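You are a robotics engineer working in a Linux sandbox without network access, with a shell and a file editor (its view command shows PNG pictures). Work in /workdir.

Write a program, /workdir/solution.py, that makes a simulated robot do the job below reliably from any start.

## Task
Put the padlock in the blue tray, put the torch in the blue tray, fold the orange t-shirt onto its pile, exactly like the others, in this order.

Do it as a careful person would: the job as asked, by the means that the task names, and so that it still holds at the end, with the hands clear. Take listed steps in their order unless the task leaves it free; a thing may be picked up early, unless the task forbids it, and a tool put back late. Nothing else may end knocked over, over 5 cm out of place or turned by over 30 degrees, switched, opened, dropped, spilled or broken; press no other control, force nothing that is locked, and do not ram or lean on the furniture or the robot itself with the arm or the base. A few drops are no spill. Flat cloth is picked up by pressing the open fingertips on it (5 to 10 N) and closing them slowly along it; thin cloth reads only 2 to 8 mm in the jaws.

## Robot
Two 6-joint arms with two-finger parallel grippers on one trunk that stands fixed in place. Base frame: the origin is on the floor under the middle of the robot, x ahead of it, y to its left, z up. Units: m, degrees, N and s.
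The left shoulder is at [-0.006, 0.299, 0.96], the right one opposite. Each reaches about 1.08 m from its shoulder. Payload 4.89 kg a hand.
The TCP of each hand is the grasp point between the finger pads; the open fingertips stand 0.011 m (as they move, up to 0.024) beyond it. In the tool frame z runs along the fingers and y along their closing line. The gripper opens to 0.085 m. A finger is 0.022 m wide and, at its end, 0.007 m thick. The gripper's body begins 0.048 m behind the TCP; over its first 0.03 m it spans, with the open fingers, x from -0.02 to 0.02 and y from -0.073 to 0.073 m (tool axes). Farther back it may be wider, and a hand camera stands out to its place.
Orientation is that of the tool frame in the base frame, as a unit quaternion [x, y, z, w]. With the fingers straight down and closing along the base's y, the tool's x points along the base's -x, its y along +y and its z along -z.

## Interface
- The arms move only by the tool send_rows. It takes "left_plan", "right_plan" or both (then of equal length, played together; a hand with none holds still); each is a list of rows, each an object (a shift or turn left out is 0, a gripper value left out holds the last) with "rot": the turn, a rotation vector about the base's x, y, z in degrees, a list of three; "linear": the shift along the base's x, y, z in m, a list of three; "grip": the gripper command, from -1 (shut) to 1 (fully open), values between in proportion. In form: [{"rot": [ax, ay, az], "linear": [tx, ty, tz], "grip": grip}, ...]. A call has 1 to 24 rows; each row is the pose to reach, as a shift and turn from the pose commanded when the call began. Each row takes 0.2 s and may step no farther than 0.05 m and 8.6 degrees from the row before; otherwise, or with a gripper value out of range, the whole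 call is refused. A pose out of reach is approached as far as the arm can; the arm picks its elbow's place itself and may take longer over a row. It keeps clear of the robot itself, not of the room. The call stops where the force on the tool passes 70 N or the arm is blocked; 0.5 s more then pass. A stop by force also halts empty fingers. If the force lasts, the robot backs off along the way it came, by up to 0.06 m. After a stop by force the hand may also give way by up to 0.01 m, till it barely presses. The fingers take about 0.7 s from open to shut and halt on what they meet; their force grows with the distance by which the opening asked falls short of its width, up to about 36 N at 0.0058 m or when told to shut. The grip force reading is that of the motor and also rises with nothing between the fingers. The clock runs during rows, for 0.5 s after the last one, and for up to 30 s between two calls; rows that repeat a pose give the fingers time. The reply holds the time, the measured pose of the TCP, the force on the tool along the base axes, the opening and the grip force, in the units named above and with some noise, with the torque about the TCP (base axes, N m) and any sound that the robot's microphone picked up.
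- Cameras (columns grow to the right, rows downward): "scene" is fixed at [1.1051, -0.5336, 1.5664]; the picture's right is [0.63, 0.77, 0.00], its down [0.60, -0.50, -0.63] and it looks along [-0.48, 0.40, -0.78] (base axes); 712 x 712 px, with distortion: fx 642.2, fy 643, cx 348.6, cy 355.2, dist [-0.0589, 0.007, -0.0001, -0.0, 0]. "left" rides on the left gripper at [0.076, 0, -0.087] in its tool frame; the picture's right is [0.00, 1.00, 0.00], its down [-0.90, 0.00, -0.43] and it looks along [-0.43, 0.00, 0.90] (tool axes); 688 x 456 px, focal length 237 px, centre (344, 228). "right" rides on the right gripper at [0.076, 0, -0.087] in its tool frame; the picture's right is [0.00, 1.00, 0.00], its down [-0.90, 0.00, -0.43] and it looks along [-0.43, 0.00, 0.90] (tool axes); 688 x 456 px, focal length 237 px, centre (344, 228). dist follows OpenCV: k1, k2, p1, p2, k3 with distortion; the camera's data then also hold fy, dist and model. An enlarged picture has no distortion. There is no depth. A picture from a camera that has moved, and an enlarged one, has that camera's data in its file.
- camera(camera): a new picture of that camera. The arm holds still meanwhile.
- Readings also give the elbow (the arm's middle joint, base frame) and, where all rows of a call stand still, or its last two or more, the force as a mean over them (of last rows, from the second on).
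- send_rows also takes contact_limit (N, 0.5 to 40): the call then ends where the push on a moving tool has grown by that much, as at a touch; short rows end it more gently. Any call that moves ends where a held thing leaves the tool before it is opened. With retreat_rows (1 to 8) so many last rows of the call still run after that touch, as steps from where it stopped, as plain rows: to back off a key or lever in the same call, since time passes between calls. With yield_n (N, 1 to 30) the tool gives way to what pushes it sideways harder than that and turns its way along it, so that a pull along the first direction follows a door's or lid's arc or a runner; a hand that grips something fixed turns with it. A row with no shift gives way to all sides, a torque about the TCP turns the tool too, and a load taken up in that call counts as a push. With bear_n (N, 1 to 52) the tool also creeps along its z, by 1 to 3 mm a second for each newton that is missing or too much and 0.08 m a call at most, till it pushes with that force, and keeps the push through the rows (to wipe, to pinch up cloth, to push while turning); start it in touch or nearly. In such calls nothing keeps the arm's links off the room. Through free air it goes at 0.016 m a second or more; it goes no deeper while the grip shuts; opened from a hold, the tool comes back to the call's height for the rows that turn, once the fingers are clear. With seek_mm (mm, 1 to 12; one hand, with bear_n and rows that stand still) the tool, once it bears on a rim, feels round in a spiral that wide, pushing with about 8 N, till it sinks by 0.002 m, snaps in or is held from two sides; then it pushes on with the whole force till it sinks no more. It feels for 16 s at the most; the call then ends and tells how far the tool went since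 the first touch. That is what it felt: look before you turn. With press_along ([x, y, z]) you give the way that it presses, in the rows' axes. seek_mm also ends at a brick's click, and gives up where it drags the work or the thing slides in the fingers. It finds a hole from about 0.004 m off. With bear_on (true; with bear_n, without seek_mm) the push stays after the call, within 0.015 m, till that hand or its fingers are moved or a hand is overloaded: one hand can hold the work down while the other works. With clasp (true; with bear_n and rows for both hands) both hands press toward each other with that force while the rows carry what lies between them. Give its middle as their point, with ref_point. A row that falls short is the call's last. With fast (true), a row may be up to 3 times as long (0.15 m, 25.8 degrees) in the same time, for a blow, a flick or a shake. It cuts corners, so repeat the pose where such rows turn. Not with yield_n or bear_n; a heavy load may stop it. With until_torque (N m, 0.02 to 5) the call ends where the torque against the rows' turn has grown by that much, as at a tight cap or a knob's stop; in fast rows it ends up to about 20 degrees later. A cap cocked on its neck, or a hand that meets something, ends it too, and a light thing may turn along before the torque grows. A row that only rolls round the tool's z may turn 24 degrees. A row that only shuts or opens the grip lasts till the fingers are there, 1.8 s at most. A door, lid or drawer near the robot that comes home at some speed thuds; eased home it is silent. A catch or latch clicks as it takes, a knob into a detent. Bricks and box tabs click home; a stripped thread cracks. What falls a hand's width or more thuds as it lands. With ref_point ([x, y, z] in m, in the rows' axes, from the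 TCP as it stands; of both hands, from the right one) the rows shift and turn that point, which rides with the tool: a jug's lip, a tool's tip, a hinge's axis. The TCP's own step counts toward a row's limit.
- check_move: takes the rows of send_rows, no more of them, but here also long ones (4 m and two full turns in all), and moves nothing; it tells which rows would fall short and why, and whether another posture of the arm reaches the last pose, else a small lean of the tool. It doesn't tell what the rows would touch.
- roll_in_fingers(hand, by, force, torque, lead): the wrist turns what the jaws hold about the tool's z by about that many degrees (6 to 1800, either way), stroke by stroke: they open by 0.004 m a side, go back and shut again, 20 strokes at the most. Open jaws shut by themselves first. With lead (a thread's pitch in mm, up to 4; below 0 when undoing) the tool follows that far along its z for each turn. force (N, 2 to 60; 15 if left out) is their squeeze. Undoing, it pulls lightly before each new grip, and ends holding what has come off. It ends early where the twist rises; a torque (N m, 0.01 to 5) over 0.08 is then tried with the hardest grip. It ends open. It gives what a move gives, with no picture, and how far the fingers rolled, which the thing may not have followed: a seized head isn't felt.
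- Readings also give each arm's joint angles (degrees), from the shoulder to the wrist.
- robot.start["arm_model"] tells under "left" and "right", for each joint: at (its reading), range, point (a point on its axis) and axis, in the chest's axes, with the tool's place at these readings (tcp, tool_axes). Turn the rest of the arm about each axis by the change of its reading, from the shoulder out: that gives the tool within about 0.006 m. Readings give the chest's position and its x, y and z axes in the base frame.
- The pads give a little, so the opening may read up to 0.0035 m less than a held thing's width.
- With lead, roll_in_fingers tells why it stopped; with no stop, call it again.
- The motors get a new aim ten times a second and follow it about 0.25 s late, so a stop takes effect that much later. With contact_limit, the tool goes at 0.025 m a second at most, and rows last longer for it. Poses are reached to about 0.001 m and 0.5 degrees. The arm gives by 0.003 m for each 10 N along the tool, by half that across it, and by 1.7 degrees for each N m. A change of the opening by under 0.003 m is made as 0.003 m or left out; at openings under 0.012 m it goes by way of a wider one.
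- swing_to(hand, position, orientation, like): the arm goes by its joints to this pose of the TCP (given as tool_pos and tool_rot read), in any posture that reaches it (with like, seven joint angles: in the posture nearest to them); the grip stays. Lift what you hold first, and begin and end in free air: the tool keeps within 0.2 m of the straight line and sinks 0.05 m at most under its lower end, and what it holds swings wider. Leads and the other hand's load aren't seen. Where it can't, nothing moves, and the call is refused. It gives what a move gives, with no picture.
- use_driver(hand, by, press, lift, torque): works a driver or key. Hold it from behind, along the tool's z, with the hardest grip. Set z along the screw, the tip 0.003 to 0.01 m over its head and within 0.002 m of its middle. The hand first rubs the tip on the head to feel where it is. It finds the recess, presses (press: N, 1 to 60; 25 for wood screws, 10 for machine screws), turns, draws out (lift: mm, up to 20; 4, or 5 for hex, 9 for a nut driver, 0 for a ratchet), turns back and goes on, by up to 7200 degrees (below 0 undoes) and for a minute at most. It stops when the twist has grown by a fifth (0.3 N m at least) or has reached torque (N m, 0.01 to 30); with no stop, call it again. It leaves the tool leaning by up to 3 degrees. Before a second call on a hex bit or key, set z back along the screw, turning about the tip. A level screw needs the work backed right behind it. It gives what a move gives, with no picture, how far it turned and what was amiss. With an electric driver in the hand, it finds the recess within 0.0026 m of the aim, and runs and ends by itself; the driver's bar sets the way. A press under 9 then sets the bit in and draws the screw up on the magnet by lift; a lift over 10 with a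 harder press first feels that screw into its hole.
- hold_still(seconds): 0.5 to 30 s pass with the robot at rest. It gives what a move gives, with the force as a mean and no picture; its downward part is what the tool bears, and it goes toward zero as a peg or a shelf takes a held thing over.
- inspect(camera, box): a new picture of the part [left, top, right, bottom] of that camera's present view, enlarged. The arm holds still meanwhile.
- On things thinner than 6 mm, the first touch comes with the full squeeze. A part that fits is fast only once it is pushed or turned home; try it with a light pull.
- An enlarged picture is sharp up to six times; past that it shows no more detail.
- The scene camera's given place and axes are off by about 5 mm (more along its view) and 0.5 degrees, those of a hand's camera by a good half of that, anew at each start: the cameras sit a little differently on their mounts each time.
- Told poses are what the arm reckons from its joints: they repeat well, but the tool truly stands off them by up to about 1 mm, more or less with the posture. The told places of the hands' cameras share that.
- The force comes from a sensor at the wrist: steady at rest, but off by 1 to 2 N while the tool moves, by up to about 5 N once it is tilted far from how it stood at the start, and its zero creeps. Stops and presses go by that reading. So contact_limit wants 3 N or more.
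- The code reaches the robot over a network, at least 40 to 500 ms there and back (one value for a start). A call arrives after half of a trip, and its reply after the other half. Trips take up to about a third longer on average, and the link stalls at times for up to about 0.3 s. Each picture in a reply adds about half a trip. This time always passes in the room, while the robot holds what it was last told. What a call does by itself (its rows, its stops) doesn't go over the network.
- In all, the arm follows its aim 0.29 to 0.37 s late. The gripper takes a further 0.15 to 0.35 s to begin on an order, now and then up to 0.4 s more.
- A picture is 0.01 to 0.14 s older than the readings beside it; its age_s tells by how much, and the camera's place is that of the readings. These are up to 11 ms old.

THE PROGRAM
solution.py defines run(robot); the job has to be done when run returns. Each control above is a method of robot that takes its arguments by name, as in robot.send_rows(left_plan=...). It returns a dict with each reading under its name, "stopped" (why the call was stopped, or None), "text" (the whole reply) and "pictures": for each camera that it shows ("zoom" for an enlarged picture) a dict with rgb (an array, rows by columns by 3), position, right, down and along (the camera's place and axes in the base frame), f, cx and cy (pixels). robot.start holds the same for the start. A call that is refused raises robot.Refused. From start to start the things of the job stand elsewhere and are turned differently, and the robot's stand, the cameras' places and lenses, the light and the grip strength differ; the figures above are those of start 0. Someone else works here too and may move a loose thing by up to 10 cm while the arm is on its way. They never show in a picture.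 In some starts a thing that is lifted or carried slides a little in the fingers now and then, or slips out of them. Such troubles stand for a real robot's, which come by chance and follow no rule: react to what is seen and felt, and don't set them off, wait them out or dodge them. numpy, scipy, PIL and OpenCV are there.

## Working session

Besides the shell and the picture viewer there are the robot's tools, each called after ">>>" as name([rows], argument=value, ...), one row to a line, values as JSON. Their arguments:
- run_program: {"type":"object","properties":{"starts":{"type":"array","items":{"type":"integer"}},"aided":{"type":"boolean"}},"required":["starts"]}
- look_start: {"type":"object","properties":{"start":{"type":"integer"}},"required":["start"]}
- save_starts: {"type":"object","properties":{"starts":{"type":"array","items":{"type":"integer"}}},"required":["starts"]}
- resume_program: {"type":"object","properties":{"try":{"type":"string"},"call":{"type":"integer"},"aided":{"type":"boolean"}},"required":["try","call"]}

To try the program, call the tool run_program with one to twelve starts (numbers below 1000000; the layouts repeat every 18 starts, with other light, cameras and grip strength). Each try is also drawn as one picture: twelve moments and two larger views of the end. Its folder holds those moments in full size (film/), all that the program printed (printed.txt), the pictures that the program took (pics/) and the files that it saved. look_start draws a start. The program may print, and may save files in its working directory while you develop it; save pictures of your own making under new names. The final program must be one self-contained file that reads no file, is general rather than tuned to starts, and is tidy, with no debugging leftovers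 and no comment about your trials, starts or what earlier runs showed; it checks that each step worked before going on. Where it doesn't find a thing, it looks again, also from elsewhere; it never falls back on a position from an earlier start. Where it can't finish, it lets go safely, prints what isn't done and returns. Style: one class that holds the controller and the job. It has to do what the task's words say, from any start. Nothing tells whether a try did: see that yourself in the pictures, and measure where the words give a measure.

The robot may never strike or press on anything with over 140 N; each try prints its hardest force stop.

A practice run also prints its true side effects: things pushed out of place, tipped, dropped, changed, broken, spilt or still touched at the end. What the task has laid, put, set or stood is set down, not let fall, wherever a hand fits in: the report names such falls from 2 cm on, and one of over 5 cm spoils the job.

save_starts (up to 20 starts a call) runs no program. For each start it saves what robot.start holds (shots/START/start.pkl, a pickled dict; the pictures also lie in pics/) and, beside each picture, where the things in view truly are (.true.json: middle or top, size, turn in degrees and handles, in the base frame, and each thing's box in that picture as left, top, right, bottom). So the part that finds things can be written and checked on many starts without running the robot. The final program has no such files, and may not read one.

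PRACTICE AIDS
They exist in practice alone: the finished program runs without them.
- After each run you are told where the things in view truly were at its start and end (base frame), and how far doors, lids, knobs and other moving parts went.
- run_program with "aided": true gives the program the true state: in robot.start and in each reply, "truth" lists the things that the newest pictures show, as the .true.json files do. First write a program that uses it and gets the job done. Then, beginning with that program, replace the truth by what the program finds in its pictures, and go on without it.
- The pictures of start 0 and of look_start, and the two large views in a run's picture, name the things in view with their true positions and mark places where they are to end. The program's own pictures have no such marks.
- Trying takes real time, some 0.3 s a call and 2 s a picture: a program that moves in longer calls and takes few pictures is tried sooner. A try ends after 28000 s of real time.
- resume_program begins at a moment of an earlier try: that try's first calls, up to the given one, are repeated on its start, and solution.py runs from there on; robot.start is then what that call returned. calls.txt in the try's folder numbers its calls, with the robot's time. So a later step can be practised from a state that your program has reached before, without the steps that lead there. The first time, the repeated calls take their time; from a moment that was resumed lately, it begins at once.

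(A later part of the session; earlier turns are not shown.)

```bash
cd /workdir; sed -n 520,932p core.py
```

```text
    def play(self, poses, options):
        total = len(next(iter(poses.values())))
        origin = {hand: (self.position(hand), self.rotation(hand)) for hand in poses}
        for first in range(0, total, 24):
            plan = {}
            for hand in poses:
                start, facing = origin[hand]
                rows = plan[hand + "_plan"] = []
                for position, rotation, opening in poses[hand][first:first + 24]:
                    rows.append({"linear": (position - start).tolist(),
                                 "rot": (rotation * facing.inv()).as_rotvec(degrees=True).tolist()})
                    if opening is not None:
                        rows[-1]["grip"] = float(np.clip(2 * opening / OPEN - 1, -1, 1))
                    origin[hand] = (position, rotation)
            if self.send(**plan, **options):
                break
        return self.now["stopped"]

    def travel(self, **goals):
        return self.move(0.1, **goals)

    def twist(self, hand):
        return attitude(hand, self.position(hand), self.rotation(hand))[2]

    def grip(self, hand, opening):
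        return self.move(**{hand: (None, None, opening)})

    # ------------------------------------------------------------ looking

    def picture(self, camera):
        picture = dict(self.robot.camera(camera=camera)["pictures"][camera])
        if camera in HANDS:
            clear = np.ones(picture["rgb"].shape[:2], np.uint8)
            if self.opening(camera) > OPEN - 0.006:
                mirrored = np.array([clear.shape[1], 0]) + FINGER_OUTLINE * (-1, 1)
                cv2.fillPoly(clear, [FINGER_OUTLINE], 0)
                cv2.fillPoly(clear, [mirrored], 0)
            else:
                clear[232:] = 0
            picture["clear"] = clear
        return picture

    def viewpoint(self, hand, spot, height, yaw=0.0):
        """A pose that holds the hand's camera as nearly as it can straight over the spot."""
        away = unit(at(spot, 0) - at(shoulder(hand), 0))
        for back in np.arange(0, 0.7, 0.02):
            camera = at(spot, TABLE + height) - back * away
            slant = np.degrees(np.arctan2(back * away @ toward(yaw), height))
            for extra in (-8, -3):
                rotation = turned(yaw, slant + extra)
                position = camera - rotation.apply([0.076, 0, -0.087])
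                if reachable(hand, position, rotation, 18):
                    return position, rotation, OPEN
        raise Setback("no place to look from")

    def park(self, hand):
        return np.array([0.5, 0.55 * SIDE[hand], 1.2]), turned(0, 10), OPEN

    def survey(self):
        """Finds the table's edge, the tray and the pile from above."""
        self.travel(**{hand: (np.array([0.6, y, 1.33]), turned(0, 8), OPEN)
                       for hand, y in (("left", 0.3), ("right", -0.5))})
        pictures = {hand: self.picture(hand) for hand in HANDS}
        self.edge = find_near_edge([plan_view(pictures[hand], (0.36, y - 0.4), (0.76, y + 0.4), 0.0025)
                                    for hand, y in (("left", 0.1), ("right", -0.4))])
        return pictures

    # ------------------------------------------------------------ padlock and torch

    def nearer_hand(self, spot):
        return "left" if spot[1] > -0.12 else "right"

    def search(self, finder, pictures=()):
        """Runs a finder over the table on the given pictures, then on new ones from other places."""
        low, high = (self.edge - 0.02, -1.1), (self.edge + 0.6, 0.95)
        for picture in pictures:
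            found = finder(picture, low, high, 0.002)
            if found:
                return found
        for hand, y in (("left", 0.3), ("left", 0.6), ("left", 0.0), ("right", -0.3), ("right", -0.7)):
            self.travel(**{hand: self.viewpoint(hand, (self.edge + 0.2, y), 0.45), OTHER[hand]: self.park(OTHER[hand])})
            found = finder(self.picture(hand), low, high, 0.002) or finder(self.picture("scene"), low, high, 0.002)
            if found:
                return found
        return None

    def look_closely(self, hand, finder, rough, height):
        """Looks from straight above, again while the thing is not under the camera."""
        for _ in range(3):
            self.travel(**{hand: self.viewpoint(hand, rough["middle"], height)})
            found = finder(self.picture(hand), rough["middle"] - 0.22, rough["middle"] + 0.22, 0.001)
            if found is None:
                raise Setback("lost sight of it")
            if gap(found["middle"], rough["middle"]) < 0.03:
                break
            rough = found
        return found

    def carry_plan(self, hand, thing, spot, yaw):
        """The tool's rotations for taking a thing and for setting it down level, its length along yaw."""
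        best = None
        for lean in (0, 8, -8, 16, -16, 24, -24, 32, -32):
            for take in (thing["yaw"], thing["yaw"] + 180):
                for put in (yaw, yaw + 180):
                    poses = [(at(place, TABLE + rise), turned(angle, lean))
                             for place, angle in ((thing["middle"], take), (spot, put)) for rise in (0.02, 0.12)]
                    if all(reachable(hand, *pose, 20) for pose in poses):
                        cost = 8 * abs(lean) + sum(abs(joints(hand, *pose)[5]) for pose in poses) / 8
                        if best is None or cost < best[0]:
                            best = (cost, poses[0][1], poses[2][1])
        if best is None:
            raise Setback("out of reach")
        return best[1:]

    def in_tray(self, thing):
        offset = thing["middle"] - self.tray["middle"]
        return (abs(offset @ toward(self.tray["yaw"])[:2]) < 0.066
                and abs(offset @ toward(self.tray["yaw"] + 90)[:2]) < 0.046)

    def tray_spot(self, end):
        along = toward(90 + wrap(self.tray["yaw"] - 90, 180))[:2]
        return self.tray["middle"] + 0.033 * end * along

    def put_in_tray(self, name, end, pictures):
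        def finder(picture, low, high, cell):
            return find_thing(picture, name, low, high, cell)

        thing, tray = self.search(finder, pictures), self.search(find_tray, pictures)
        if thing is None or tray is None:
            raise Setback(f"the {name} or the tray is not to be seen")
        hand = self.nearer_hand((thing["middle"] + tray["middle"]) / 2)
        if self.position(OTHER[hand])[1] * SIDE[hand] > -0.4:
            self.travel(**{OTHER[hand]: self.park(OTHER[hand])})
        self.tray = self.look_closely(hand, find_tray, tray, 0.3)
        thing = self.look_closely(hand, finder, thing, 0.24)
        if self.in_tray(thing):
            return
        take, put = self.carry_plan(hand, thing, self.tray_spot(end), self.tray["yaw"] + 90)
        self.pick_up(hand, name, thing, take, finder)
        self.set_down(hand, name, end, put, (put * take.inv()).apply(toward(thing["yaw"]))[:2])
        self.travel(**{hand: self.viewpoint(hand, self.tray["middle"], 0.3)})
        picture = self.picture(hand)
        self.tray = refit_tray(picture, self.tray) or self.tray
        thing = finder(picture, self.tray["middle"] - 0.2, self.tray["middle"] + 0.2, 0.001)
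        if thing is None or not self.in_tray(thing):
            raise Setback(f"the {name} is not in the tray")

    def grasp_point(self, name, place, rotation, floor):
        """The TCP for holding a thing that lies at place, with the fingertips just clear of its floor."""
        along = rotation.apply(UP)
        height = tcp_for(at(place, floor + 0.004), rotation, THINGS[name]["width"])[2]
        middle = at(place, floor + THINGS[name]["height"] / 2 + 0.002)
        return middle + along * (height - middle[2]) / along[2]

    def pick_up(self, hand, name, thing, take, finder):
        width = THINGS[name]["width"]
        grasp = self.grasp_point(name, thing["middle"], take, TABLE)
        self.travel(**{hand: (grasp + 0.07 * UP, take, OPEN)})
        again = finder(self.picture(hand), thing["middle"] - 0.15, thing["middle"] + 0.15, 0.001)
        if again is None or gap(again["middle"], thing["middle"]) > 0.012:
            raise Setback(f"the {name} has been moved")
        self.move(**{hand: [(grasp + 0.05 * UP, take, width + 0.022), (grasp + 0.032 * UP, take)]}, rest=1)
        touched = self.move(**{hand: (grasp, take)}, contact_limit=6)
        if not touched:
            self.grip(hand, 0)
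        if touched or abs(self.opening(hand) - width) > 0.007:
            self.move(**{hand: [(None, None, width + 0.022), (grasp + 0.1 * UP, take)]})
            raise Setback(f"the {name} did not come between the jaws")
        self.carry(hand, name, [(grasp + 0.02 * UP, take), (grasp + CARRY * UP, take)])

    def set_down(self, hand, name, end, put, pointing):
        """Carries the thing just over the tray's rim, checks where the tray is now, and lowers it to a touch."""
        for _ in range(4):
            place = self.tray_spot(end) - THINGS[name]["overhang"] * pointing
            goal = self.grasp_point(name, place, put, TABLE + TRAY_FLOOR)
            self.carry(hand, name, (goal + (CARRY - TRAY_FLOOR) * UP, put))
            tray = refit_tray(self.picture(hand), self.tray) or self.tray_from_afar(OTHER[hand])
            if gap(tray["middle"], self.tray["middle"]) < 0.008 and abs(wrap(tray["yaw"] - self.tray["yaw"], 180)) < 5:
                break
            twist = Rot.from_euler("z", wrap(tray["yaw"] - self.tray["yaw"], 180), degrees=True)
            put, pointing, self.tray = twist * put, twist.apply(at(pointing, 0))[:2], tray
        self.move(**{hand: (goal - 0.004 * UP, put)}, contact_limit=5)
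        if self.opening(hand) > 0.02 and self.position(hand)[2] > goal[2] + 0.018:
            self.move(**{hand: (self.position(hand) + 0.006 * UP,)})
            inward = unit(at(self.tray["middle"] - place, 0))
            self.move(**{hand: (self.position(hand) + 0.012 * inward,)})
            self.move(**{hand: (goal + 0.012 * inward - 0.004 * UP, put)}, contact_limit=5)
        here = self.position(hand)
        self.move(**{hand: [(None, None, THINGS[name]["width"] + 0.012), (), (here + 0.02 * UP,), (here + 0.1 * UP,)]})

    def tray_from_afar(self, hand):
        tray = find_tray(self.picture("scene"), self.tray["middle"] - 0.3, self.tray["middle"] + 0.3, 0.002)
        return tray or self.tray

    def carry(self, hand, name, way):
        self.move(**{hand: way})
        if self.now["stopped"] or self.opening(hand) < THINGS[name]["width"] - 0.01:
            if self.opening(hand) > THINGS[name]["width"] - 0.01:
                self.move(**{hand: (self.position(hand) - CARRY * UP,)}, contact_limit=5)
            self.move(**{hand: [(None, None, THINGS[name]["width"] + 0.015), (self.position(hand) + 0.1 * UP,)]})
            raise Setback(f"the {name} slipped out of the jaws")

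    # ------------------------------------------------------------ cloth

    def cloth_view(self, *pictures, z=TABLE + 0.005):
        """A plan of the table with the shirt's outline; the pile's place is left out."""
        low, high = (self.edge - 0.1, self.low - 0.3), (self.edge + 0.7, self.high + 0.2)
        view, nearest = None, None
        for picture in pictures:
            part, camera = plan_view(picture, low, high, 0.0025, z), picture["position"]
            raised = camera[:2] + (corners(self.pile) - camera[:2]) * (camera[2] - z) / (camera[2] - TABLE - PILE_HEIGHT)
            hull = cv2.convexHull(((np.vstack([raised, corners(self.pile)]) - low) / 0.0025)[:, ::-1].astype(np.int32))
            part["seen"] &= ~grown(cv2.fillConvexPoly(np.zeros(part["seen"].shape, np.uint8), hull, 1), 7)
            distance = np.where(part["seen"], np.hypot(part["x"] - camera[0], part["y"] - camera[1]), np.inf)
            if view is None:
                view, nearest = part, distance
            else:
                view["rgb"][distance < nearest] = part["rgb"][distance < nearest]
                view["seen"] |= part["seen"]
        view["seen"] &= view["x"] > self.edge
        view["known"] = shrunk(view["seen"], 4)
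        found = pieces(view, grown(shrunk(colour_mask(view, "cloth"), 1), 1), 0.004)
        if not found:
            raise Setback("the shirt is not to be seen")
        view["shirt"] = found[0]
        return view

    def slide_tray(self, shift):
        """Takes the tray by the rim at its left end and slides it over the table."""
        along = toward(90 + wrap(self.tray["yaw"] - 90, 180))
        rim = at(self.tray["middle"], TABLE + TRAY_RIM + 0.011) + 0.083 * along
        goal = rim + at(shift, 0)
        rotation = next(turned(heading(along) - 90, lean) for lean in range(0, 44, 4)
                        if all(reachable("left", place + rise * UP, turned(heading(along) - 90, lean), 20)
                               for place in (rim, goal) for rise in (0, 0.06)))
        self.travel(left=[(rim + 0.06 * UP, rotation, 0.03), (), ()])
        self.move(left=[(rim + 0.02 * UP,), (rim,), (None, None, 0)])
        self.move(0.03, left=[(goal,), (), (None, None, 0.03), (goal + 0.06 * UP,)])
        self.travel(left=self.viewpoint("left", goal[:2] - 0.083 * along[:2], 0.3))
        guess = dict(self.tray, middle=self.tray["middle"] + shift)
        self.tray = refit_tray(self.picture("left"), guess) or guess

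    def make_room(self):
        """Slides the tray toward the table's end and lays out the place for folding."""
        self.low = corners(self.pile)[:, 1].max()
        ys = corners(self.tray)[:, 1]
        shift = min(max(0.5, self.low + 0.95) - ys.min(), self.end - 0.02 - ys.max())
        if shift > 0.03:
            self.slide_tray(np.array([0, shift]))
        self.high = corners(self.tray)[:, 1].min()
        self.centre = min(max(0.0, self.low + 0.39), self.high - 0.41)

    def holds_cloth(self, hand):
        return 0.0008 < self.opening(hand) < 0.02

    def haul(self, holding, step=0.075, **ways):
        """Moves with cloth in these hands."""
        if self.move(step, **ways) or not all(map(self.holds_cloth, holding)):
            raise Setback("the shirt slipped out of the jaws")

    def pinch(self, opening=0.045, press=0.0, **grasps):
        """Presses the open fingertips on the cloth at these poses and shuts them."""
        rise = tip_length(0) - tip_length(opening)
        self.move(0.1, **{hand: [(position + 0.05 * UP, rotation, opening), (position + 0.02 * UP,), (position + 0.005 * UP,),
                                 (position - press * UP,), (), (position + (rise - press) * UP, None, 0), (), (), (), ()]
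                          for hand, (position, rotation) in grasps.items()})
        if not all(map(self.holds_cloth, grasps)):
            raise Setback("a pinch missed the shirt")

    def tip_grasp(self, hand, view, tip, prefer=0.0, floor=TABLE):
        """The pose for pinching a point of the outline, just inside it."""
        inward = inward_at(view, tip)
        return pinch_pose(hand, tip + 0.022 * inward, heading(inward) + 90, 0.045, prefer, floor)

    def take_heap(self, hand):
        self.travel(**{hand: self.viewpoint(hand, (self.edge + 0.25, (self.low + self.high) / 2 - 0.1), 0.5),
                       OTHER[hand]: self.park(OTHER[hand])})
        view = self.cloth_view(self.picture(hand), z=TABLE + 0.07)
        mask = view["shirt"]["mask"]
        position, rotation = pinch_pose(hand, (view["x"][mask].mean(), view["y"][mask].mean()), 90, 0.06, floor=TABLE + 0.075)
        self.move(0.1, **{hand: [(position + 0.09 * UP, rotation, 0.06), (position + 0.045 * UP,), (position + 0.015 * UP,),
                                 (position,), (position + 0.002 * UP, None, 0), (), (), (), ()]})

    def take_lowest(self, hand, length):
        """Lets the shirt hang from this hand, trails its lowest end on the table and takes that with the other."""
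        side, other = SIDE[hand], OTHER[hand]
        x = self.edge + 0.1
        farthest = 0.42 - np.sqrt(0.8 ** 2 - (x - 0.06) ** 2)
        top = np.array([x, side * max(side * self.centre - 0.15, farthest), 1.56])
        z = TABLE + length - 0.24

        def fits(place):
            return self.low - 0.1 < place[1] < self.high - 0.14 and gap(place, shoulder(hand)) < span(z) - 0.02

        options = [(far, angle) for far in np.arange(0.15, 0.46, 0.02) for angle in range(0, 80, 5)
                   if fits(top + far * toward(side * angle))]
        far, angle = max(options, key=lambda option: option[0] + 0.002 * option[1], default=(0.15, 0))
        direction = toward(side * angle)
        here = self.position(hand)
        way = [here + 0.06 * UP, at(here * 0.3 + top * 0.7, 1.1), top, top,
               at(top + 0.12 * far * direction, TABLE + length + 0.04), at(top + 0.8 * far * direction, z), at(top + far * direction, z)]
        twists = np.interp(range(7), (0, 2), (self.twist(hand), heading(top - shoulder(hand))))
        away = (np.array([0.55, top[1] - 0.48 * side, 1.15]), turned(40 * side, 10))
        self.haul([hand], 0.085, **{hand: [held(hand, place, twist) for place, twist in zip(way, twists)],
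                                    other: [(None, None, OPEN), away, (), (), (), (),
                                            self.viewpoint(other, top - 0.02 * direction, 0.36, 40 * side)]}, rest=1)
        view = self.cloth_view(self.picture(other))
        self.pinch(**{other: self.tip_grasp(other, view, extreme(view["shirt"]["outline"], -direction))})

    def pair(self, x, z, width, y=None):
        """Poses for both hands side by side, as far out as both reach; they turn with the line between them."""
        y = self.centre if y is None else y
        x = min(x, 0.06 + np.sqrt(span(z) ** 2 - (abs(0.42 - width / 2) + abs(y)) ** 2))
        turn = wrap(90 - heading(self.position("left") - self.position("right")))
        return {hand: held(hand, np.array([x, y + side * width / 2, z]), np.clip(self.twist(hand) + turn, -100, 100))
                for hand, side in SIDE.items()}

    def haul_pair(self, *pairs, step=0.075, rest=0):
        self.haul(HANDS, step, rest=rest, **{hand: [pair[hand] for pair in pairs] for hand in HANDS})

    def stretch(self, most):
        """Draws the hands apart till the cloth between them is taut, and returns its length."""
        line = self.position("left") - self.position("right")
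        extra = unit(line) * (most - np.linalg.norm(line)) / 2
        self.move(**{hand: (self.position(hand) + side * extra,) for hand, side in SIDE.items()}, contact_limit=3)
        if not all(map(self.holds_cloth, HANDS)):
            raise Setback("the shirt slipped out of the jaws")
        return np.linalg.norm(self.position("left") - self.position("right"))

    def raised(self, rise):
        return {hand: held(hand, self.position(hand) + rise * UP, self.twist(hand)) for hand in HANDS}

    def tips(self, hand):
        return self.position(hand) + tip_length(0) * self.rotation(hand).apply(UP)

    def letting_go(self, hand):
        """Waypoints that open the jaws a little and draw them out of the cloth."""
        back = self.position(hand) - 0.03 * self.rotation(hand).apply(UP) + 0.01 * UP
        return [(None, None, 0.035), (back,), (held(hand, back + 0.06 * UP, self.twist(hand)) + (OPEN,))]

    def look_down(self, y=None):
        """Lets go with both hands and maps the shirt from above."""
        y = self.centre if y is None else y
        self.travel(**{hand: (self.letting_go(hand) if self.opening(hand) < 0.03 else [(), (), ()])
                       + [self.viewpoint(hand, (self.edge + 0.25, y + 0.19 * side), 0.48, 90 * side)]
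                       for hand, side in SIDE.items()}, rest=1)
        pictures = {hand: self.picture(hand) for hand in HANDS}
        return dict(self.cloth_view(*pictures.values()), pictures=pictures)

    def take_hem(self):
        """Lays the shirt out between the hands; the left lets go and takes the hem's other corner if that shows."""
        edge = self.edge
        self.haul_pair(self.raised(0.05), self.pair(edge + 0.03, 1.3, 0.62), rest=1)
        width = self.stretch(0.84) - 0.02
        far = self.pair(edge + 0.5, 0.85, width)["left"][0][0]
        self.haul_pair(self.pair(edge - 0.02, 1.2, width), self.pair(far, 0.81 + 2 * max(0, edge + 0.48 - far), width))
        here, twist = self.position("left"), self.twist("left")
        self.travel(left=[held("left", at(here - (0, 0.02, 0), 0.8), twist), (None, None, OPEN), held("left", at(here, 1.0), twist),
                          self.viewpoint("left", (edge + 0.19, self.centre - 0.03), 0.5)], rest=1)
        view = self.cloth_view(self.picture("left"))
        corner = find_hem_corner(view, self.tips("right"))
        if corner is not None:
            self.pinch(left=self.tip_grasp("left", view, corner, -20))
        return corner is not None

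    def take_side(self):
        """From the hem's corners: trails the shoulders onto the table and takes the left one with the right hand."""
        edge, y = self.edge, np.clip(self.centre, -0.3, 0.1)
        left, right = self.position("left"), self.position("right")
        width = np.clip(np.linalg.norm(left - right) - 0.04, 0.25, 0.4)
        opened = right + width * unit(unit(left - right) + (0, 0.5, 1.0))
        self.haul(HANDS, left=[(left + 0.04 * UP,), held("left", opened, self.twist("left"))], right=[(), ()])
        self.haul_pair(self.pair(edge + 0.15, 1.3, width, y), self.pair(edge - 0.03, 1.42, width, y), rest=1)
        width = self.stretch(0.52) - 0.01
        far = self.pair(edge + 0.55, 1.2, width, y)["left"][0][0]
        z = TABLE + 0.34 + 0.95 * (edge + 0.55 - far)
        self.haul_pair(self.pair(edge - 0.04, z + 0.04, width, y), self.pair(far, z, width, y))
        here = self.position("right")
        self.haul(["left"], left=[()], right=[(None, None, OPEN), held("right", here + (-0.15, -0.08, 0.05), self.twist("right")),
                                             self.viewpoint("right", (edge + 0.15, y - 0.02), 0.38)], rest=1)
        view = self.cloth_view(self.picture("right"))
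        self.pinch(right=self.tip_grasp("right", view, extreme(view["shirt"]["outline"], (-1, 0.8)), -40))
        lifted = held("right", self.position("right") + 0.06 * UP, self.twist("right"))
        half = {hand: held(hand, place, self.twist(hand) + 30) for hand, place in (
            ("left", np.array([edge + 0.28, y + 0.26, 1.25])), ("right", np.array([edge + 0.05, y - 0.1, 1.08])))}
        self.haul_pair(dict(left=(), right=lifted), half, self.pair(edge - 0.02, 1.36, 0.54), rest=1)
        self.lay_out(self.stretch(0.78) - 0.012, edge + 0.52)

    def lay_out(self, width, far):
        """Draws the hanging shirt over the table's edge and flat onto the table, away from the robot."""
        edge = self.edge
        far = self.pair(far, 0.79, width)["left"][0][0]
        self.haul_pair(self.pair(edge - 0.06, self.position("left")[2] - 0.04, width), self.pair(edge - 0.05, 1.12, width),
                       self.pair(edge + 0.12, 0.95, width), self.pair(far - 0.08, 0.83, width), self.pair(far, 0.79, width), rest=1)

    def turn_over(self, hem, shoulder_spot):
        """Takes the shirt at two points on its near side, lifts it and lays it out on its other face."""
        across = heading(hem - shoulder_spot) - 90
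        self.pinch(left=pinch_pose("left", hem, across, 0.045, 90), right=pinch_pose("right", shoulder_spot, across, 0.045, -90))
        width = gap(hem, shoulder_spot)
        self.haul_pair(self.raised(0.06), self.pair(self.edge + 0.14, 1.1, width), self.pair(self.edge, 1.3, width))
        return width

    def carry_over(self, goals, arch=0.35, least=0.0):
        """Carries pinched cloth in an arch to these spots, so that it folds."""
        ways = {}
        for hand, goal in goals.items():
            start, twist = self.tips(hand), self.twist(hand)
            rise = arch * gap(start, goal)
            ways[hand] = [tips_at(hand, start + (goal - start) * share + rise * height * UP, twist, least * height)
                          for share, height in ((0.04, 0.3), (0.2, 0.8), (0.5, 1), (0.8, 0.75), (0.95, 0.3), (1, 0))]
        self.haul(goals, 0.06, rest=1, **ways)
```

```bash
cd /workdir; cat dry.py; cat fake.py; cat fin.py; cat tv.py; cat m.py
```

```text
import sys; sys.path.insert(0,'/workdir')
import os,time; os.chdir('/tmp')
from fake import *
import core, solution, dev, traceback
core.refit_tray=lambda p,t:t
solution.collar_contrast=lambda *a:.04
HALF=[(0,.025),(.042,.019),(.076,0),(.089,.016),(.208,.058),(.358,.168),(.285,.303),(.235,.283),(.235,.7)]
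SH=np.array(HALF+[(-u,v) for u,v in HALF[:0:-1]])
def render(x,poly,lim=None):
    low=np.array((x.edge-.1,x.low-.3)); X,Y=np.meshgrid(np.arange(low[0],x.edge+.7,.0025),np.arange(low[1],x.high+.2,.0025),indexing='ij')
    m=cv2.fillPoly(np.zeros(X.shape,np.uint8),[np.rint((np.array(poly)-low)/.0025)[:,::-1].astype(np.int32)],1)>0
    v=dict(low=low,cell=.0025,x=X,y=Y,seen=X>x.edge); m&=v['seen']
    if lim: m&=lim(X,Y)
    v['known']=shrunk(v['seen'],4); v['shirt']=pieces(v,m,.004)[0]; return v
class Y(solution.X):
    def picture(s,c): return None
    def say(s,*a):
        if VERB and a and not str(a[0]).startswith(('[',' ')): print(*a)
    def cloth_view(s,*a,**k):
        st=[f.name for f in traceback.extract_stack()]; e,c=s.edge,s.centre
        if 'take_heap' in st: m=np.array([e+.3,s.low+.3]); return render(s,m+[(.1,.1),(.1,-.1),(-.1,-.1),(-.1,.1)])
        if 'take_lowest' in st:
            h=[h for h in HANDS if s.opening(h)<.02][0]; p=s.position(h)[:2]; t=np.array([e+.08,p[1]-.38*SIDE[h]]); return render(s,[t,p+(.05,0),p-(.05,0)])
        if 'take_hem' in st: r=s.tips('right')[:2]; return render(s,[r,r+.43*toward(145)[:2],r+(0,.72)])
        if 'take_side' in st: y=s.position('left')[1]; return render(s,[(e+.07,y+.02),(e+.07,y-.4),(e+.4,y-.4),(e+.4,y)])
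        s.n+=1; var=solution.VAR[s.no]
        ts=lambda ax,y:np.column_stack([ax+SH[:,0],y-.35+SH[:,1]])
        if s.n==1: return render(s,ts(s.last-.215,c),lambda X,Y:X<s.last+.02)
        if var[0]=='P':
            if s.n==2: return render(s,ts(s.last+.135,c),lambda X,Y:abs(X-s.last-.135)<.1375)
            return render(s,ts(s.last,c+.26),lambda X,Y:(abs(X-s.last)<.1375)&(Y<c+.26))
        if s.n==2: s.ax=s.last-.1375; s.y=c; return render(s,ts(s.ax,c),lambda X,Y:X<s.last)
        if 'shift' in st: s.ax=s.last+.125; s.y=s.lasty-.01
        if 'half' in st: return render(s,ts(s.ax,s.y),lambda X,Y:(abs(X-s.ax)<.1375)&((Y<s.y)==(var[0]=='B')))
        return render(s,ts(s.ax,s.y),lambda X,Y:abs(X-s.ax)<.1375)
    def look_down(s,*a):
        s.last,s.lasty=((s.tips('left')+s.tips('right'))/2)[:2]; return super().look_down(*a)
    def stretch(s,m): return super().stretch({.84:.76,.52:.44,.78:.63}[m])
VERB=len(sys.argv)>2
for no in (LAY if not VERB else [int(sys.argv[2])]):
    solution.VAR[no]=sys.argv[1]
    f=Fake(); x=Y(f); x.no=no; x.n=0; setup(x,no); x.make_room(); t=f.t; t0=time.process_time()
    try: x.cloth()
    except Setback as e: print('SB',e,[q.name for q in traceback.extract_tb(e.__traceback__)][1:])
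    W={}
    for w in f.warn: W.setdefault((w[0],w[1]),w[2:])
    print(no,'e %.2f c %.2f'%(x.edge,x.centre),'t',round(f.t-t),'cpu %.1f'%(time.process_time()-t0),len(f.warn),W)
"""kinematic dry run of motion plans: no physics"""
import sys; sys.path.insert(0,'/workdir')
from core import *
class Fake:
    def __init__(s):
        s.p={'left':np.array([.5,.55,1.2]),'right':np.array([.5,-.55,1.2])}; s.R={h:turned(0,10) for h in HANDS}; s.w={h:OPEN for h in HANDS}; s.t=0; s.warn=[]; s.start=s.state(); s.minclear=9
    def state(s):
        o={'stopped':None,'text':'','time_s':s.t}
        for h in HANDS: o.update({h+'_tool_pos':s.p[h].tolist(),h+'_tool_rot':s.R[h].as_quat().tolist(),h+'_gripper_width':max(s.w[h],.003),h+'_contact_force':[0,0,0]})
        return o
    def send_rows(s,**k):
        base={h:(s.p[h],s.R[h]) for h in HANDS}; n=max(len(k.get(h+'_plan',[])) for h in HANDS); assert n<=24
        import traceback
        who=[f.name for f in traceback.extract_stack() if f.name not in('<module>','send','play','move','send_rows','travel','haul','haul_pair','pinch','carry_over')][-1]
        for i in range(n):
            for h in HANDS:
                if h+'_plan' not in k: continue
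                r=k[h+'_plan'][i]; p=base[h][0]+r['linear']; R=Rot.from_rotvec(r['rot'],degrees=True)*base[h][1]; m=3 if k.get('fast') else 1
                assert np.linalg.norm(p-s.p[h])<=.05*m+1e-6 and np.degrees((R*s.R[h].inv()).magnitude())<=8.6*m,'step'
                s.p[h],s.R[h]=p,R
                if 'grip' in r: s.w[h]=(r['grip']+1)/2*OPEN
                if not reachable(h,p,R,2): s.warn.append((who,h,p.round(2).tolist(),None if joints(h,p,R) is None else joints(h,p,R).round().tolist()))
            c=clearance(s.p,s.R)
            if c<0.02: s.warn.append((who,'clear',round(c,3),s.p['left'].round(2).tolist(),s.p['right'].round(2).tolist()))
        s.t+=n*.2+.9
        return s.state()
def chain(h,p,R):
    q=joints(h,p,R)
    if q is None: return None
    side=SIDE[h]; sw=np.radians(-side*q[0]); o=np.array([np.cos(sw),np.sin(sw),0]); sd=np.array([-o[1],o[0],0]); l,e=np.radians(q[1:3])
    sh=shoulder(h); el=sh+.425*(o*np.sin(l)+UP*np.cos(l)); w1=el+.392*(o*np.sin(l+e)+UP*np.cos(l+e)); a=R.apply(UP); w=p-.242*a
    w2=w1-side*.134*sd
    return [(sh-side*.137*sd,el-side*.137*sd,.06),(el-side*.137*sd,el,.06),(el,w1,.05),(w1,w2,.05),(w2,w,.05),(w,p-.06*a,.05),(p-.06*a,p+.02*a,.03),(p+R.apply([.076,0,-.087]),p+R.apply([.03,0,-.1]),.03)]
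def clearance(P,R):
    A,B=chain('left',P['left'],R['left']),chain('right',P['right'],R['right'])
    if A is None or B is None: return 9
    t=np.linspace(0,1,8)[:,None]
    pa=np.vstack([a+(b-a)*t for a,b,r in A]); ra=np.repeat([r for *_,r in A],8); pb=np.vstack([a+(b-a)*t for a,b,r in B]); rb=np.repeat([r for *_,r in B],8)
    return (np.linalg.norm(pa[:,None]-pb[None],axis=2)-ra[:,None]-rb[None]).min()
LAY={0:(.6,0.,(.84,-.91),10),1:(.5,.3,(.76,-.56),20),10:(.45,.3,(.78,-.46),-10),13:(.45,.15,(.78,-.68),-5),14:(.6,.4,(.95,-.4),5),15:(.6,.4,(.83,-.55),5),16:(.6,.5,(.92,-.39),-5),2:(.5,.2,(.75,-.74),15),4:(.55,.15,(.88,-.72),20),6:(.55,.15,(.83,-.78),-5),9:(.55,.4,(.82,-.4),15),8:(.45,.15,(.68,-.68),-5),17:(.55,.5,(.86,-.31),5),12:(.45,.45,(.73,-.52),20)}
def setup(x,no):
    e,ty,pm,py=LAY[no]; x.edge=e; x.tray=dict(middle=np.array([e+.27,ty]),yaw=90.,length=.17,width=.13); x.pile=dict(middle=np.array(pm),yaw=float(py),length=.35,width=.28); x.end=ty+.345
"""plan-view montage of the last pictures: fin.py run name starts..."""
import sys,glob; from t1 import *
from PIL import Image
def plan(files,low=(.3,-.75),high=(1.25,.75),cell=.003):
    acc=None
    for f in files:
        p=lp(f); v=plan_view(p,low,high,cell)
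        d=np.hypot(v['x']-p['position'][0],v['y']-p['position'][1]); d[~v['seen']]=9
        if acc is None: acc,best=v['rgb'].copy(),d
        else: m=d<best; acc[m]=v['rgb'][m]; best=np.minimum(best,d)
    acc[best>8]=0
    return acc[::-1,::-1].copy()
def sheet(ims,cols,name):
    H=max(i.shape[0] for i in ims); W=max(i.shape[1] for i in ims)
    ims=[np.pad(i,((0,H-i.shape[0]+3),(0,W-i.shape[1]+3),(0,0))) for i in ims]; ims+=[0*ims[0]]*(-len(ims)%cols)
    Image.fromarray(np.vstack([np.hstack(ims[i:i+cols]) for i in range(0,len(ims),cols)])).save(f'/workdir/view/{name}.png')
def tag(im,t): cv2.putText(im,t,(4,16),0,.55,(0,0,0),3); cv2.putText(im,t,(4,16),0,.55,(255,255,0),1); return im
if __name__=='__main__':
    ims=[]
    for s in sys.argv[3:]:
        fs=[f for f in sorted(glob.glob(f'runs/{sys.argv[1]}_start{s}/pics/*.png')) if 'scene' not in f][-2:]
        c=np.mean([lp(f)['position'][1] for f in fs])
        ims.append(tag(plan(fs,(.35,c-.55),(1.15,c+.55),.0022),s))
    sheet(ims,3,sys.argv[2])
from fin import *
def job(run,s):
    x=Job.__new__(Job); L=open(f'/workdir/runs/{run}_start{s}/log.txt').read()
    m=re.search(r'yc (\S+) edge (\S+) (\S+) (\S+)',L); x.centre,x.edge,x.low,x.high=map(float,m.groups())
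    x.pile=find_pile(lp(f'/workdir/runs/{run}_start{s}/pics/003_right.png'),(0.4,-1.25),(1.25,0.2),0.005)
    return x,L
def px(v,p): return tuple(int(round(a)) for a in (np.array(v['rgb'].shape[:2])-1-(np.array(p[:2])-v['low'])/v['cell'])[::-1])
def show(v):
    im=v['rgb'].copy(); im[~v['seen']]//=3; return np.ascontiguousarray(im[::-1,::-1])
def neck_draw(im,v,n):
    for a,b in np.vstack([HALF_NECK,HALF_NECK*(1,-1)]): cv2.circle(im,px(v,placed(n,a,b)),2,(0,255,255),-1)
if __name__=='__main__':
    ims=[]
    for s in (1,10,14,20,22,27,35,49,52,59,62):
        x,L=job('007',s); d=f'runs/007_start{s}/pics/'
        names=re.findall(r'pic (\S+) cloth',L)
        p=lp(d+names[0]); v=x.cloth_view(p); im=show(v)
        r=[l for l in L.split('\n') if 'haul_pair' in l][1]; r=np.array(eval(re.search(r'\| r (\[.*?\])',r).group(1)))
        for c in find_corners(v): cv2.circle(im,px(v,c['tip']),3,(0,255,0),-1)
        h=find_hem_corner(v,r)
        if h is not None: cv2.circle(im,px(v,h),8,(255,255,0),2)
        n=find_neck(v,120,60); neck_draw(im,v,n)
        ims.append(tag(im,f"{s} {n['misfit']*1000:.1f} c{collar_contrast(p,n,.745)*100:.1f}"))
        ps=[lp(d+n) for n in names[-2:]]; v=x.cloth_view(*ps); im=show(v); n=find_neck(v,100,50); neck_draw(im,v,n)
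        ims.append(tag(im,f"{s} {n['misfit']*1000:.1f} c{collar_contrast(ps[0],n,.745)*100:.1f}"))
    sheet([i[20:,20:-60] for i in ims] if 0 else ims,4,'a')
import sys, glob, os, numpy as np, cv2
from PIL import Image
# usage: m.py out cols width files...
out,cols,w=sys.argv[1],int(sys.argv[2]),int(sys.argv[3])
ims=[]
for f in sys.argv[4:]:
    im=np.array(Image.open(f).convert('RGB')); h=int(im.shape[0]*w/im.shape[1])
    im=cv2.resize(im,(w,h),interpolation=cv2.INTER_AREA)
    parts=f.split('/'); tag=parts[-1][:-4]
    run=[p for p in parts if 'start' in p]
    if run: tag=run[0].replace('start','s')+' '+tag
    cv2.putText(im,tag,(4,14),0,.45,(0,0,0),3); cv2.putText(im,tag,(4,14),0,.45,(255,255,0),1); ims.append(im)
rows=[]
for i in range(0,len(ims),cols):
    r=ims[i:i+cols]; H=max(x.shape[0] for x in r)
    r=[np.pad(x,((0,H-x.shape[0]),(0,0),(0,0))) for x in r]
    r=np.hstack(r); rows.append(np.pad(r,((0,0),(0,cols*w-r.shape[1]),(0,0))))
Image.fromarray(np.vstack(rows)).save('/workdir/view/'+out+'.png')
```

```bash
cd /workdir; sed -i "s/^VAR={}/VAR={1:'B3',2:'B2',3:'P3',4:'B3',5:'B2',8:'A3',9:'B2',10:'P2',12:'B3',13:'A2',14:'B3',16:'B2'}/" solution.py; head -4 solution.py; python3 -c "import solution"
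```

```text
import sys; sys.path.insert(0,'/workdir')
from dev import *
VAR={1:'B3',2:'B2',3:'P3',4:'B3',5:'B2',8:'A3',9:'B2',10:'P2',12:'B3',13:'A2',14:'B3',16:'B2'}
class X(Dev,Job):
```

>>> run_program(starts=[1,2,3,4,5,8,9,10,12,13,14,16], aided=true)

```text
start 1: the program ran to its end; ended at 251 s after 115 calls; force stops 0; side effects: crew tray was pushed out of place; picture: runs/008_start1/film.png
truly, at the start (base frame, m): padlock middle [0.566, 0.148, 0.749], turned -159.0 degrees; blue tray inside top [0.77, 0.3, 0.744], turned -90.0 degrees; torch middle [0.607, 0.275, 0.754], turned 115.0 degrees; orange t-shirt middle [0.8, -0.106, 0.781], its own corners (two of the hem, then the upper outer ends) [[0.691, -0.014, 0.742], [0.807, -0.089, 0.741], [0.692, -0.145, 0.743], [0.765, -0.006, 0.741]], the middle of its top edge [0.927, -0.166, 0.749], 13% lying open; blue tray middle [0.77, 0.3, 0.757], turned -90.0 degrees
truly, at the end (base frame, m): padlock middle [0.77, 0.573, 0.753], turned -90.0 degrees; blue tray inside top [0.77, 0.54, 0.744], turned -90.0 degrees; torch middle [0.769, 0.507, 0.758], turned 89.0 degrees; orange t-shirt middle [0.762, -0.582, 0.802], its own corners (two of the hem, then the upper outer ends) [[0.883, -0.52, 0.796], [0.893, -0.562, 0.783], [0.785, -0.521, 0.839], [0.792, -0.394, 0.795]], the middle of its top edge [0.891, -0.55, 0.804], 25% lying open; folded orange t-shirt middle [0.764, -0.564, 0.769], turned -68.0 degrees; folded orange t-shirt middle [0.768, -0.575, 0.749], turned -71.0 degrees

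start 2: the program ran to its end; ended at 224 s after 99 calls; force stops 0; side effects: crew tray was pushed out of place; picture: runs/008_start2/film.png
truly, at the start (base frame, m): padlock middle [0.595, 0.281, 0.749], turned -47.0 degrees; blue tray inside top [0.77, 0.2, 0.744], turned -90.0 degrees; torch middle [0.712, 0.032, 0.754], turned -24.0 degrees; orange t-shirt middle [0.809, -0.181, 0.781], its own corners (two of the hem, then the upper outer ends) [[0.687, -0.105, 0.742], [0.813, -0.163, 0.741], [0.706, -0.234, 0.743], [0.761, -0.087, 0.741]], the middle of its top edge [0.942, -0.224, 0.749], 13% lying open; blue tray middle [0.77, 0.2, 0.757], turned -90.0 degrees
truly, at the end (base frame, m): padlock middle [0.771, 0.47, 0.753], turned -90.0 degrees; blue tray inside top [0.77, 0.439, 0.744], turned -90.0 degrees; torch middle [0.774, 0.405, 0.758], turned -90.0 degrees; orange t-shirt middle [0.769, -0.743, 0.804], its own corners (two of the hem, then the upper outer ends) [[0.866, -0.7, 0.788], [0.869, -0.772, 0.794], [0.86, -0.708, 0.808], [0.84, -0.591, 0.78]], the middle of its top edge [0.878, -0.767, 0.798], 22% lying open; folded orange t-shirt middle [0.761, -0.732, 0.769], turned -76.0 degrees; folded orange t-shirt middle [0.766, -0.735, 0.749], turned -78.0 degrees

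start 3: the program ran to its end; ended at 254 s after 100 calls; force stops 0; side effects: crew tray was pushed out of place; picture: runs/008_start3/film.png
truly, at the start (base frame, m): padlock middle [0.617, 0.096, 0.749], turned 162.0 degrees; blue tray inside top [0.72, 0.25, 0.744], turned -90.0 degrees; torch middle [0.599, 0.362, 0.754], turned 121.0 degrees; orange t-shirt middle [0.678, -0.18, 0.781], its own corners (two of the hem, then the upper outer ends) [[0.542, -0.137, 0.742], [0.678, -0.162, 0.741], [0.592, -0.257, 0.743], [0.608, -0.102, 0.741]], the middle of its top edge [0.818, -0.188, 0.749], 13% lying open; blue tray middle [0.72, 0.25, 0.757], turned -90.0 degrees
truly, at the end (base frame, m): padlock middle [0.72, 0.512, 0.753], turned 90.0 degrees; blue tray inside top [0.719, 0.484, 0.744], turned -90.0 degrees; torch middle [0.72, 0.447, 0.758], turned 90.0 degrees; orange t-shirt middle [0.785, -0.61, 0.806], its own corners (two of the hem, then the upper outer ends) [[0.847, -0.579, 0.781], [0.865, -0.632, 0.788], [0.915, -0.639, 0.798], [0.908, -0.644, 0.782]], the middle of its top edge [0.902, -0.693, 0.807], 20% lying open; folded orange t-shirt middle [0.773, -0.612, 0.769], turned -101.0 degrees; folded orange t-shirt middle [0.775, -0.619, 0.749], turned -103.0 degrees

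start 4: the program ran to its end; ended at 263 s after 103 calls; force stops 0; side effects: crew tray was pushed out of place; picture: runs/008_start4/film.png
truly, at the start (base frame, m): padlock middle [0.689, 0.217, 0.749], turned -103.0 degrees; blue tray inside top [0.82, 0.15, 0.744], turned -90.0 degrees; torch middle [0.624, 0.13, 0.754], turned 106.0 degrees; orange t-shirt middle [0.863, -0.338, 0.781], its own corners (two of the hem, then the upper outer ends) [[0.737, -0.271, 0.742], [0.866, -0.32, 0.741], [0.765, -0.399, 0.743], [0.808, -0.248, 0.741]], the middle of its top edge [0.999, -0.371, 0.749], 13% lying open; blue tray middle [0.82, 0.15, 0.757], turned -90.0 degrees
truly, at the end (base frame, m): padlock middle [0.821, 0.419, 0.753], turned -89.0 degrees; blue tray inside top [0.819, 0.387, 0.744], turned -90.0 degrees; torch middle [0.825, 0.351, 0.758], turned 90.0 degrees; orange t-shirt middle [0.908, -0.708, 0.802], its own corners (two of the hem, then the upper outer ends) [[1.033, -0.566, 0.78], [1.028, -0.701, 0.781], [0.978, -0.642, 0.823], [0.986, -0.525, 0.794]], the middle of its top edge [1.018, -0.716, 0.806], 23% lying open; folded orange t-shirt middle [0.896, -0.712, 0.769], turned -71.0 degrees; folded orange t-shirt middle [0.9, -0.721, 0.749], turned -73.0 degrees

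start 5: the program ran to its end; ended at 158 s after 70 calls; force stops 0; side effects: crew tray was pushed out of place; picture: runs/008_start5/film.png
truly, at the start (base frame, m): padlock middle [0.571, 0.218, 0.749], turned -58.0 degrees; blue tray inside top [0.72, 0.25, 0.744], turned -90.0 degrees; torch middle [0.554, 0.056, 0.754], turned -94.0 degrees; orange t-shirt middle [0.771, -0.252, 0.781], its own corners (two of the hem, then the upper outer ends) [[0.628, -0.257, 0.742], [0.765, -0.235, 0.741], [0.716, -0.353, 0.743], [0.679, -0.201, 0.741]], the middle of its top edge [0.906, -0.213, 0.749], 13% lying open; blue tray middle [0.72, 0.25, 0.757], turned -90.0 degrees
truly, at the end (base frame, m): padlock middle [0.722, 0.532, 0.753], turned -90.0 degrees; blue tray inside top [0.721, 0.497, 0.744], turned -90.0 degrees; torch middle [0.721, 0.466, 0.758], turned -90.0 degrees; orange t-shirt middle [0.726, -0.056, 0.74], its own corners (two of the hem, then the upper outer ends) [[1.016, 0.246, 0.742], [0.555, 0.323, 0.753], [0.424, -0.165, 0.646], [1.023, -0.295, 0.761]], the middle of its top edge [0.675, -0.351, 0.742], 93% lying open; blue tray middle [0.721, 0.497, 0.757], turned -90.0 degrees

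start 8: the program ran to its end; ended at 179 s after 80 calls; force stops 0; side effects: crew tray was pushed out of place; picture: runs/008_start8/film.png
truly, at the start (base frame, m): padlock middle [0.558, 0.255, 0.749], turned 131.0 degrees; blue tray inside top [0.72, 0.15, 0.744], turned -90.0 degrees; torch middle [0.503, 0.069, 0.754], turned 50.0 degrees; orange t-shirt middle [0.686, -0.25, 0.781], its own corners (two of the hem, then the upper outer ends) [[0.546, -0.223, 0.742], [0.684, -0.232, 0.741], [0.61, -0.337, 0.743], [0.607, -0.18, 0.741]], the middle of its top edge [0.826, -0.242, 0.749], 13% lying open; blue tray middle [0.72, 0.15, 0.757], turned -90.0 degrees
truly, at the end (base frame, m): padlock middle [0.714, 0.438, 0.753], turned 90.0 degrees; blue tray inside top [0.72, 0.399, 0.744], turned -90.0 degrees; torch middle [0.722, 0.371, 0.758], turned 90.0 degrees; orange t-shirt middle [0.658, -0.089, 0.739], its own corners (two of the hem, then the upper outer ends) [[1.011, -0.322, 0.761], [0.994, 0.133, 0.759], [0.451, 0.184, 0.749], [0.458, -0.34, 0.755]], the middle of its top edge [0.44, -0.095, 0.64], 85% lying open; blue tray middle [0.72, 0.399, 0.757], turned -90.0 degrees

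start 9: the program ran to its end; ended at 155 s after 74 calls; force stops 0; side effects: crew tray was pushed out of place; crew tee is still touched; picture: runs/008_start9/film.png
truly, at the start (base frame, m): padlock middle [0.597, 0.438, 0.749], turned 174.0 degrees; blue tray inside top [0.82, 0.4, 0.744], turned -90.0 degrees; torch middle [0.614, 0.319, 0.754], turned 168.0 degrees; orange t-shirt middle [0.876, -0.068, 0.781], its own corners (two of the hem, then the upper outer ends) [[0.733, -0.074, 0.742], [0.87, -0.051, 0.741], [0.822, -0.17, 0.743], [0.784, -0.018, 0.741]], the middle of its top edge [1.011, -0.028, 0.749], 13% lying open
truly, at the end (base frame, m): padlock middle [0.82, 0.673, 0.753], turned 89.0 degrees; blue tray inside top [0.819, 0.638, 0.744], turned -90.0 degrees; torch middle [0.821, 0.605, 0.758], turned 89.0 degrees; orange t-shirt middle [0.981, 0.172, 0.749], its own corners (two of the hem, then the upper outer ends) [[1.052, -0.232, 0.754], [0.836, -0.087, 0.747], [0.858, 0.451, 0.747], [0.739, 0.24, 0.748]], the middle of its top edge [1.044, 0.465, 0.746], 52% lying open; folded orange t-shirt middle [0.835, -0.382, 0.769], turned -75.0 degrees; folded orange t-shirt middle [0.839, -0.387, 0.749], turned -77.0 degrees

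start 10: the program ran to its end; ended at 206 s after 118 calls; force stops 0; side effects: crew tray was pushed out of place; picture: runs/008_start10/film.png
truly, at the start (base frame, m): padlock middle [0.602, 0.542, 0.749], turned -1.0 degrees; blue tray inside top [0.65, 0.294, 0.744], turned 90.0 degrees; torch middle [0.513, 0.304, 0.754], turned -10.0 degrees; orange t-shirt middle [0.771, -0.096, 0.781], its own corners (two of the hem, then the upper outer ends) [[0.659, -0.007, 0.742], [0.778, -0.078, 0.741], [0.664, -0.138, 0.743], [0.734, 0.002, 0.741]], the middle of its top edge [0.899, -0.153, 0.749], 13% lying open; blue tray middle [0.65, 0.294, 0.757], turned 90.0 degrees
truly, at the end (base frame, m): padlock middle [0.648, 0.626, 0.753], turned -90.0 degrees; blue tray inside top [0.652, 0.593, 0.744], turned 90.0 degrees; torch middle [0.51, 0.245, 0.754], turned 7.0 degrees; orange t-shirt middle [0.805, -0.475, 0.8], its own corners (two of the hem, then the upper outer ends) [[0.924, -0.433, 0.784], [0.938, -0.46, 0.789], [0.897, -0.579, 0.78], [0.956, -0.378, 0.78]], the middle of its top edge [0.893, -0.601, 0.823], 24% lying open; folded orange t-shirt middle [0.793, -0.459, 0.769], turned -101.0 degrees; folded orange t-shirt middle [0.795, -0.466, 0.749], turned -104.0 degrees

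start 12: the program ran to its end; ended at 199 s after 80 calls; force stops 0; side effects: crew tray was pushed out of place; picture: runs/008_start12/film.png
truly, at the start (base frame, m): padlock middle [0.52, 0.48, 0.749], turned -51.0 degrees; blue tray inside top [0.72, 0.45, 0.744], turned -90.0 degrees; torch middle [0.558, 0.31, 0.754], turned -110.0 degrees; orange t-shirt middle [0.695, 0.035, 0.781], its own corners (two of the hem, then the upper outer ends) [[0.58, 0.119, 0.742], [0.701, 0.053, 0.741], [0.59, -0.011, 0.743], [0.654, 0.132, 0.741]], the middle of its top edge [0.826, -0.017, 0.749], 13% lying open; blue tray middle [0.72, 0.45, 0.757], turned -90.0 degrees
truly, at the end (base frame, m): padlock middle [0.721, 0.719, 0.753], turned -90.0 degrees; blue tray inside top [0.72, 0.687, 0.744], turned -90.0 degrees; torch middle [0.719, 0.653, 0.758], turned -90.0 degrees; orange t-shirt middle [0.65, 0.064, 0.738], its own corners (two of the hem, then the upper outer ends) [[0.972, -0.174, 0.761], [0.981, 0.287, 0.759], [0.455, 0.355, 0.756], [0.442, -0.166, 0.756]], the middle of its top edge [0.44, 0.061, 0.627], 82% lying open

start 13: the program ran to its end; ended at 179 s after 89 calls; force stops 0; side effects: crew tray was pushed out of place; picture: runs/008_start13/film.png
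truly, at the start (base frame, m): padlock middle [0.593, 0.296, 0.749], turned 86.0 degrees; blue tray inside top [0.72, 0.15, 0.744], turned -90.0 degrees; torch middle [0.522, 0.027, 0.754], turned 49.0 degrees; orange t-shirt middle [0.791, -0.339, 0.781], its own corners (two of the hem, then the upper outer ends) [[0.673, -0.26, 0.742], [0.797, -0.321, 0.741], [0.688, -0.389, 0.743], [0.746, -0.244, 0.741]], the middle of its top edge [0.924, -0.386, 0.749], 13% lying open; blue tray middle [0.72, 0.15, 0.757], turned -90.0 degrees
truly, at the end (base frame, m): padlock middle [0.718, 0.418, 0.753], turned 90.0 degrees; blue tray inside top [0.719, 0.387, 0.744], turned -90.0 degrees; torch middle [0.72, 0.351, 0.758], turned 90.0 degrees; orange t-shirt middle [0.598, -0.134, 0.747], its own corners (two of the hem, then the upper outer ends) [[0.463, 0.224, 0.759], [0.643, 0.221, 0.76], [0.514, -0.321, 0.746], [0.486, -0.337, 0.764]], the middle of its top edge [0.602, -0.436, 0.742], 53% lying open; folded orange t-shirt middle [0.791, -0.674, 0.769], turned -94.0 degrees; folded orange t-shirt middle [0.795, -0.688, 0.749], turned -97.0 degrees
a pinch missed the shirt

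start 14: the program ran to its end; ended at 131 s after 68 calls; force stops 0; side effects: crew tray was pushed out of place; crew tee is still touched; picture: runs/008_start14/film.png
truly, at the start (base frame, m): padlock middle [0.702, 0.565, 0.749], turned 120.0 degrees; blue tray inside top [0.87, 0.4, 0.744], turned -90.0 degrees; torch middle [0.725, 0.459, 0.754], turned -88.0 degrees; orange t-shirt middle [0.916, -0.107, 0.781], its own corners (two of the hem, then the upper outer ends) [[0.803, -0.02, 0.742], [0.923, -0.089, 0.741], [0.81, -0.15, 0.743], [0.877, -0.009, 0.741]], the middle of its top edge [1.045, -0.162, 0.749], 13% lying open
truly, at the end (base frame, m): padlock middle [0.868, 0.679, 0.753], turned 89.0 degrees; blue tray inside top [0.87, 0.644, 0.744], turned -90.0 degrees; torch middle [0.871, 0.612, 0.758], turned -90.0 degrees; orange t-shirt middle [1.057, 0.194, 0.842], its own corners (two of the hem, then the upper outer ends) [[1.05, -0.111, 0.755], [1.019, 0.063, 0.746], [1.044, 0.356, 1.16], [0.866, 0.139, 0.743]], the middle of its top edge [1.059, 0.405, 0.815], 22% lying open
a place is out of reach

start 16: the program ran to its end; ended at 121 s after 64 calls; force stops 0; side effects: crew tray was pushed out of place; crew tee is still touched; picture: runs/008_start16/film.png
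truly, at the start (base frame, m): padlock middle [0.776, 0.66, 0.749], turned -14.0 degrees; blue tray inside top [0.87, 0.5, 0.744], turned -90.0 degrees; torch middle [0.676, 0.597, 0.754], turned 118.0 degrees; orange t-shirt middle [0.881, 0.082, 0.781], its own corners (two of the hem, then the upper outer ends) [[0.738, 0.086, 0.742], [0.876, 0.1, 0.741], [0.82, -0.016, 0.743], [0.792, 0.138, 0.741]], the middle of its top edge [1.018, 0.113, 0.749], 13% lying open
truly, at the end (base frame, m): padlock middle [0.867, 0.776, 0.753], turned -90.0 degrees; blue tray inside top [0.87, 0.742, 0.744], turned -90.0 degrees; torch middle [0.87, 0.711, 0.758], turned 90.0 degrees; orange t-shirt middle [1.06, 0.205, 0.852], its own corners (two of the hem, then the upper outer ends) [[1.131, -0.022, 0.746], [0.959, 0.155, 0.752], [1.049, 0.357, 1.163], [0.903, 0.112, 0.744]], the middle of its top edge [1.011, 0.41, 0.84], 22% lying open
a place is out of reach
```

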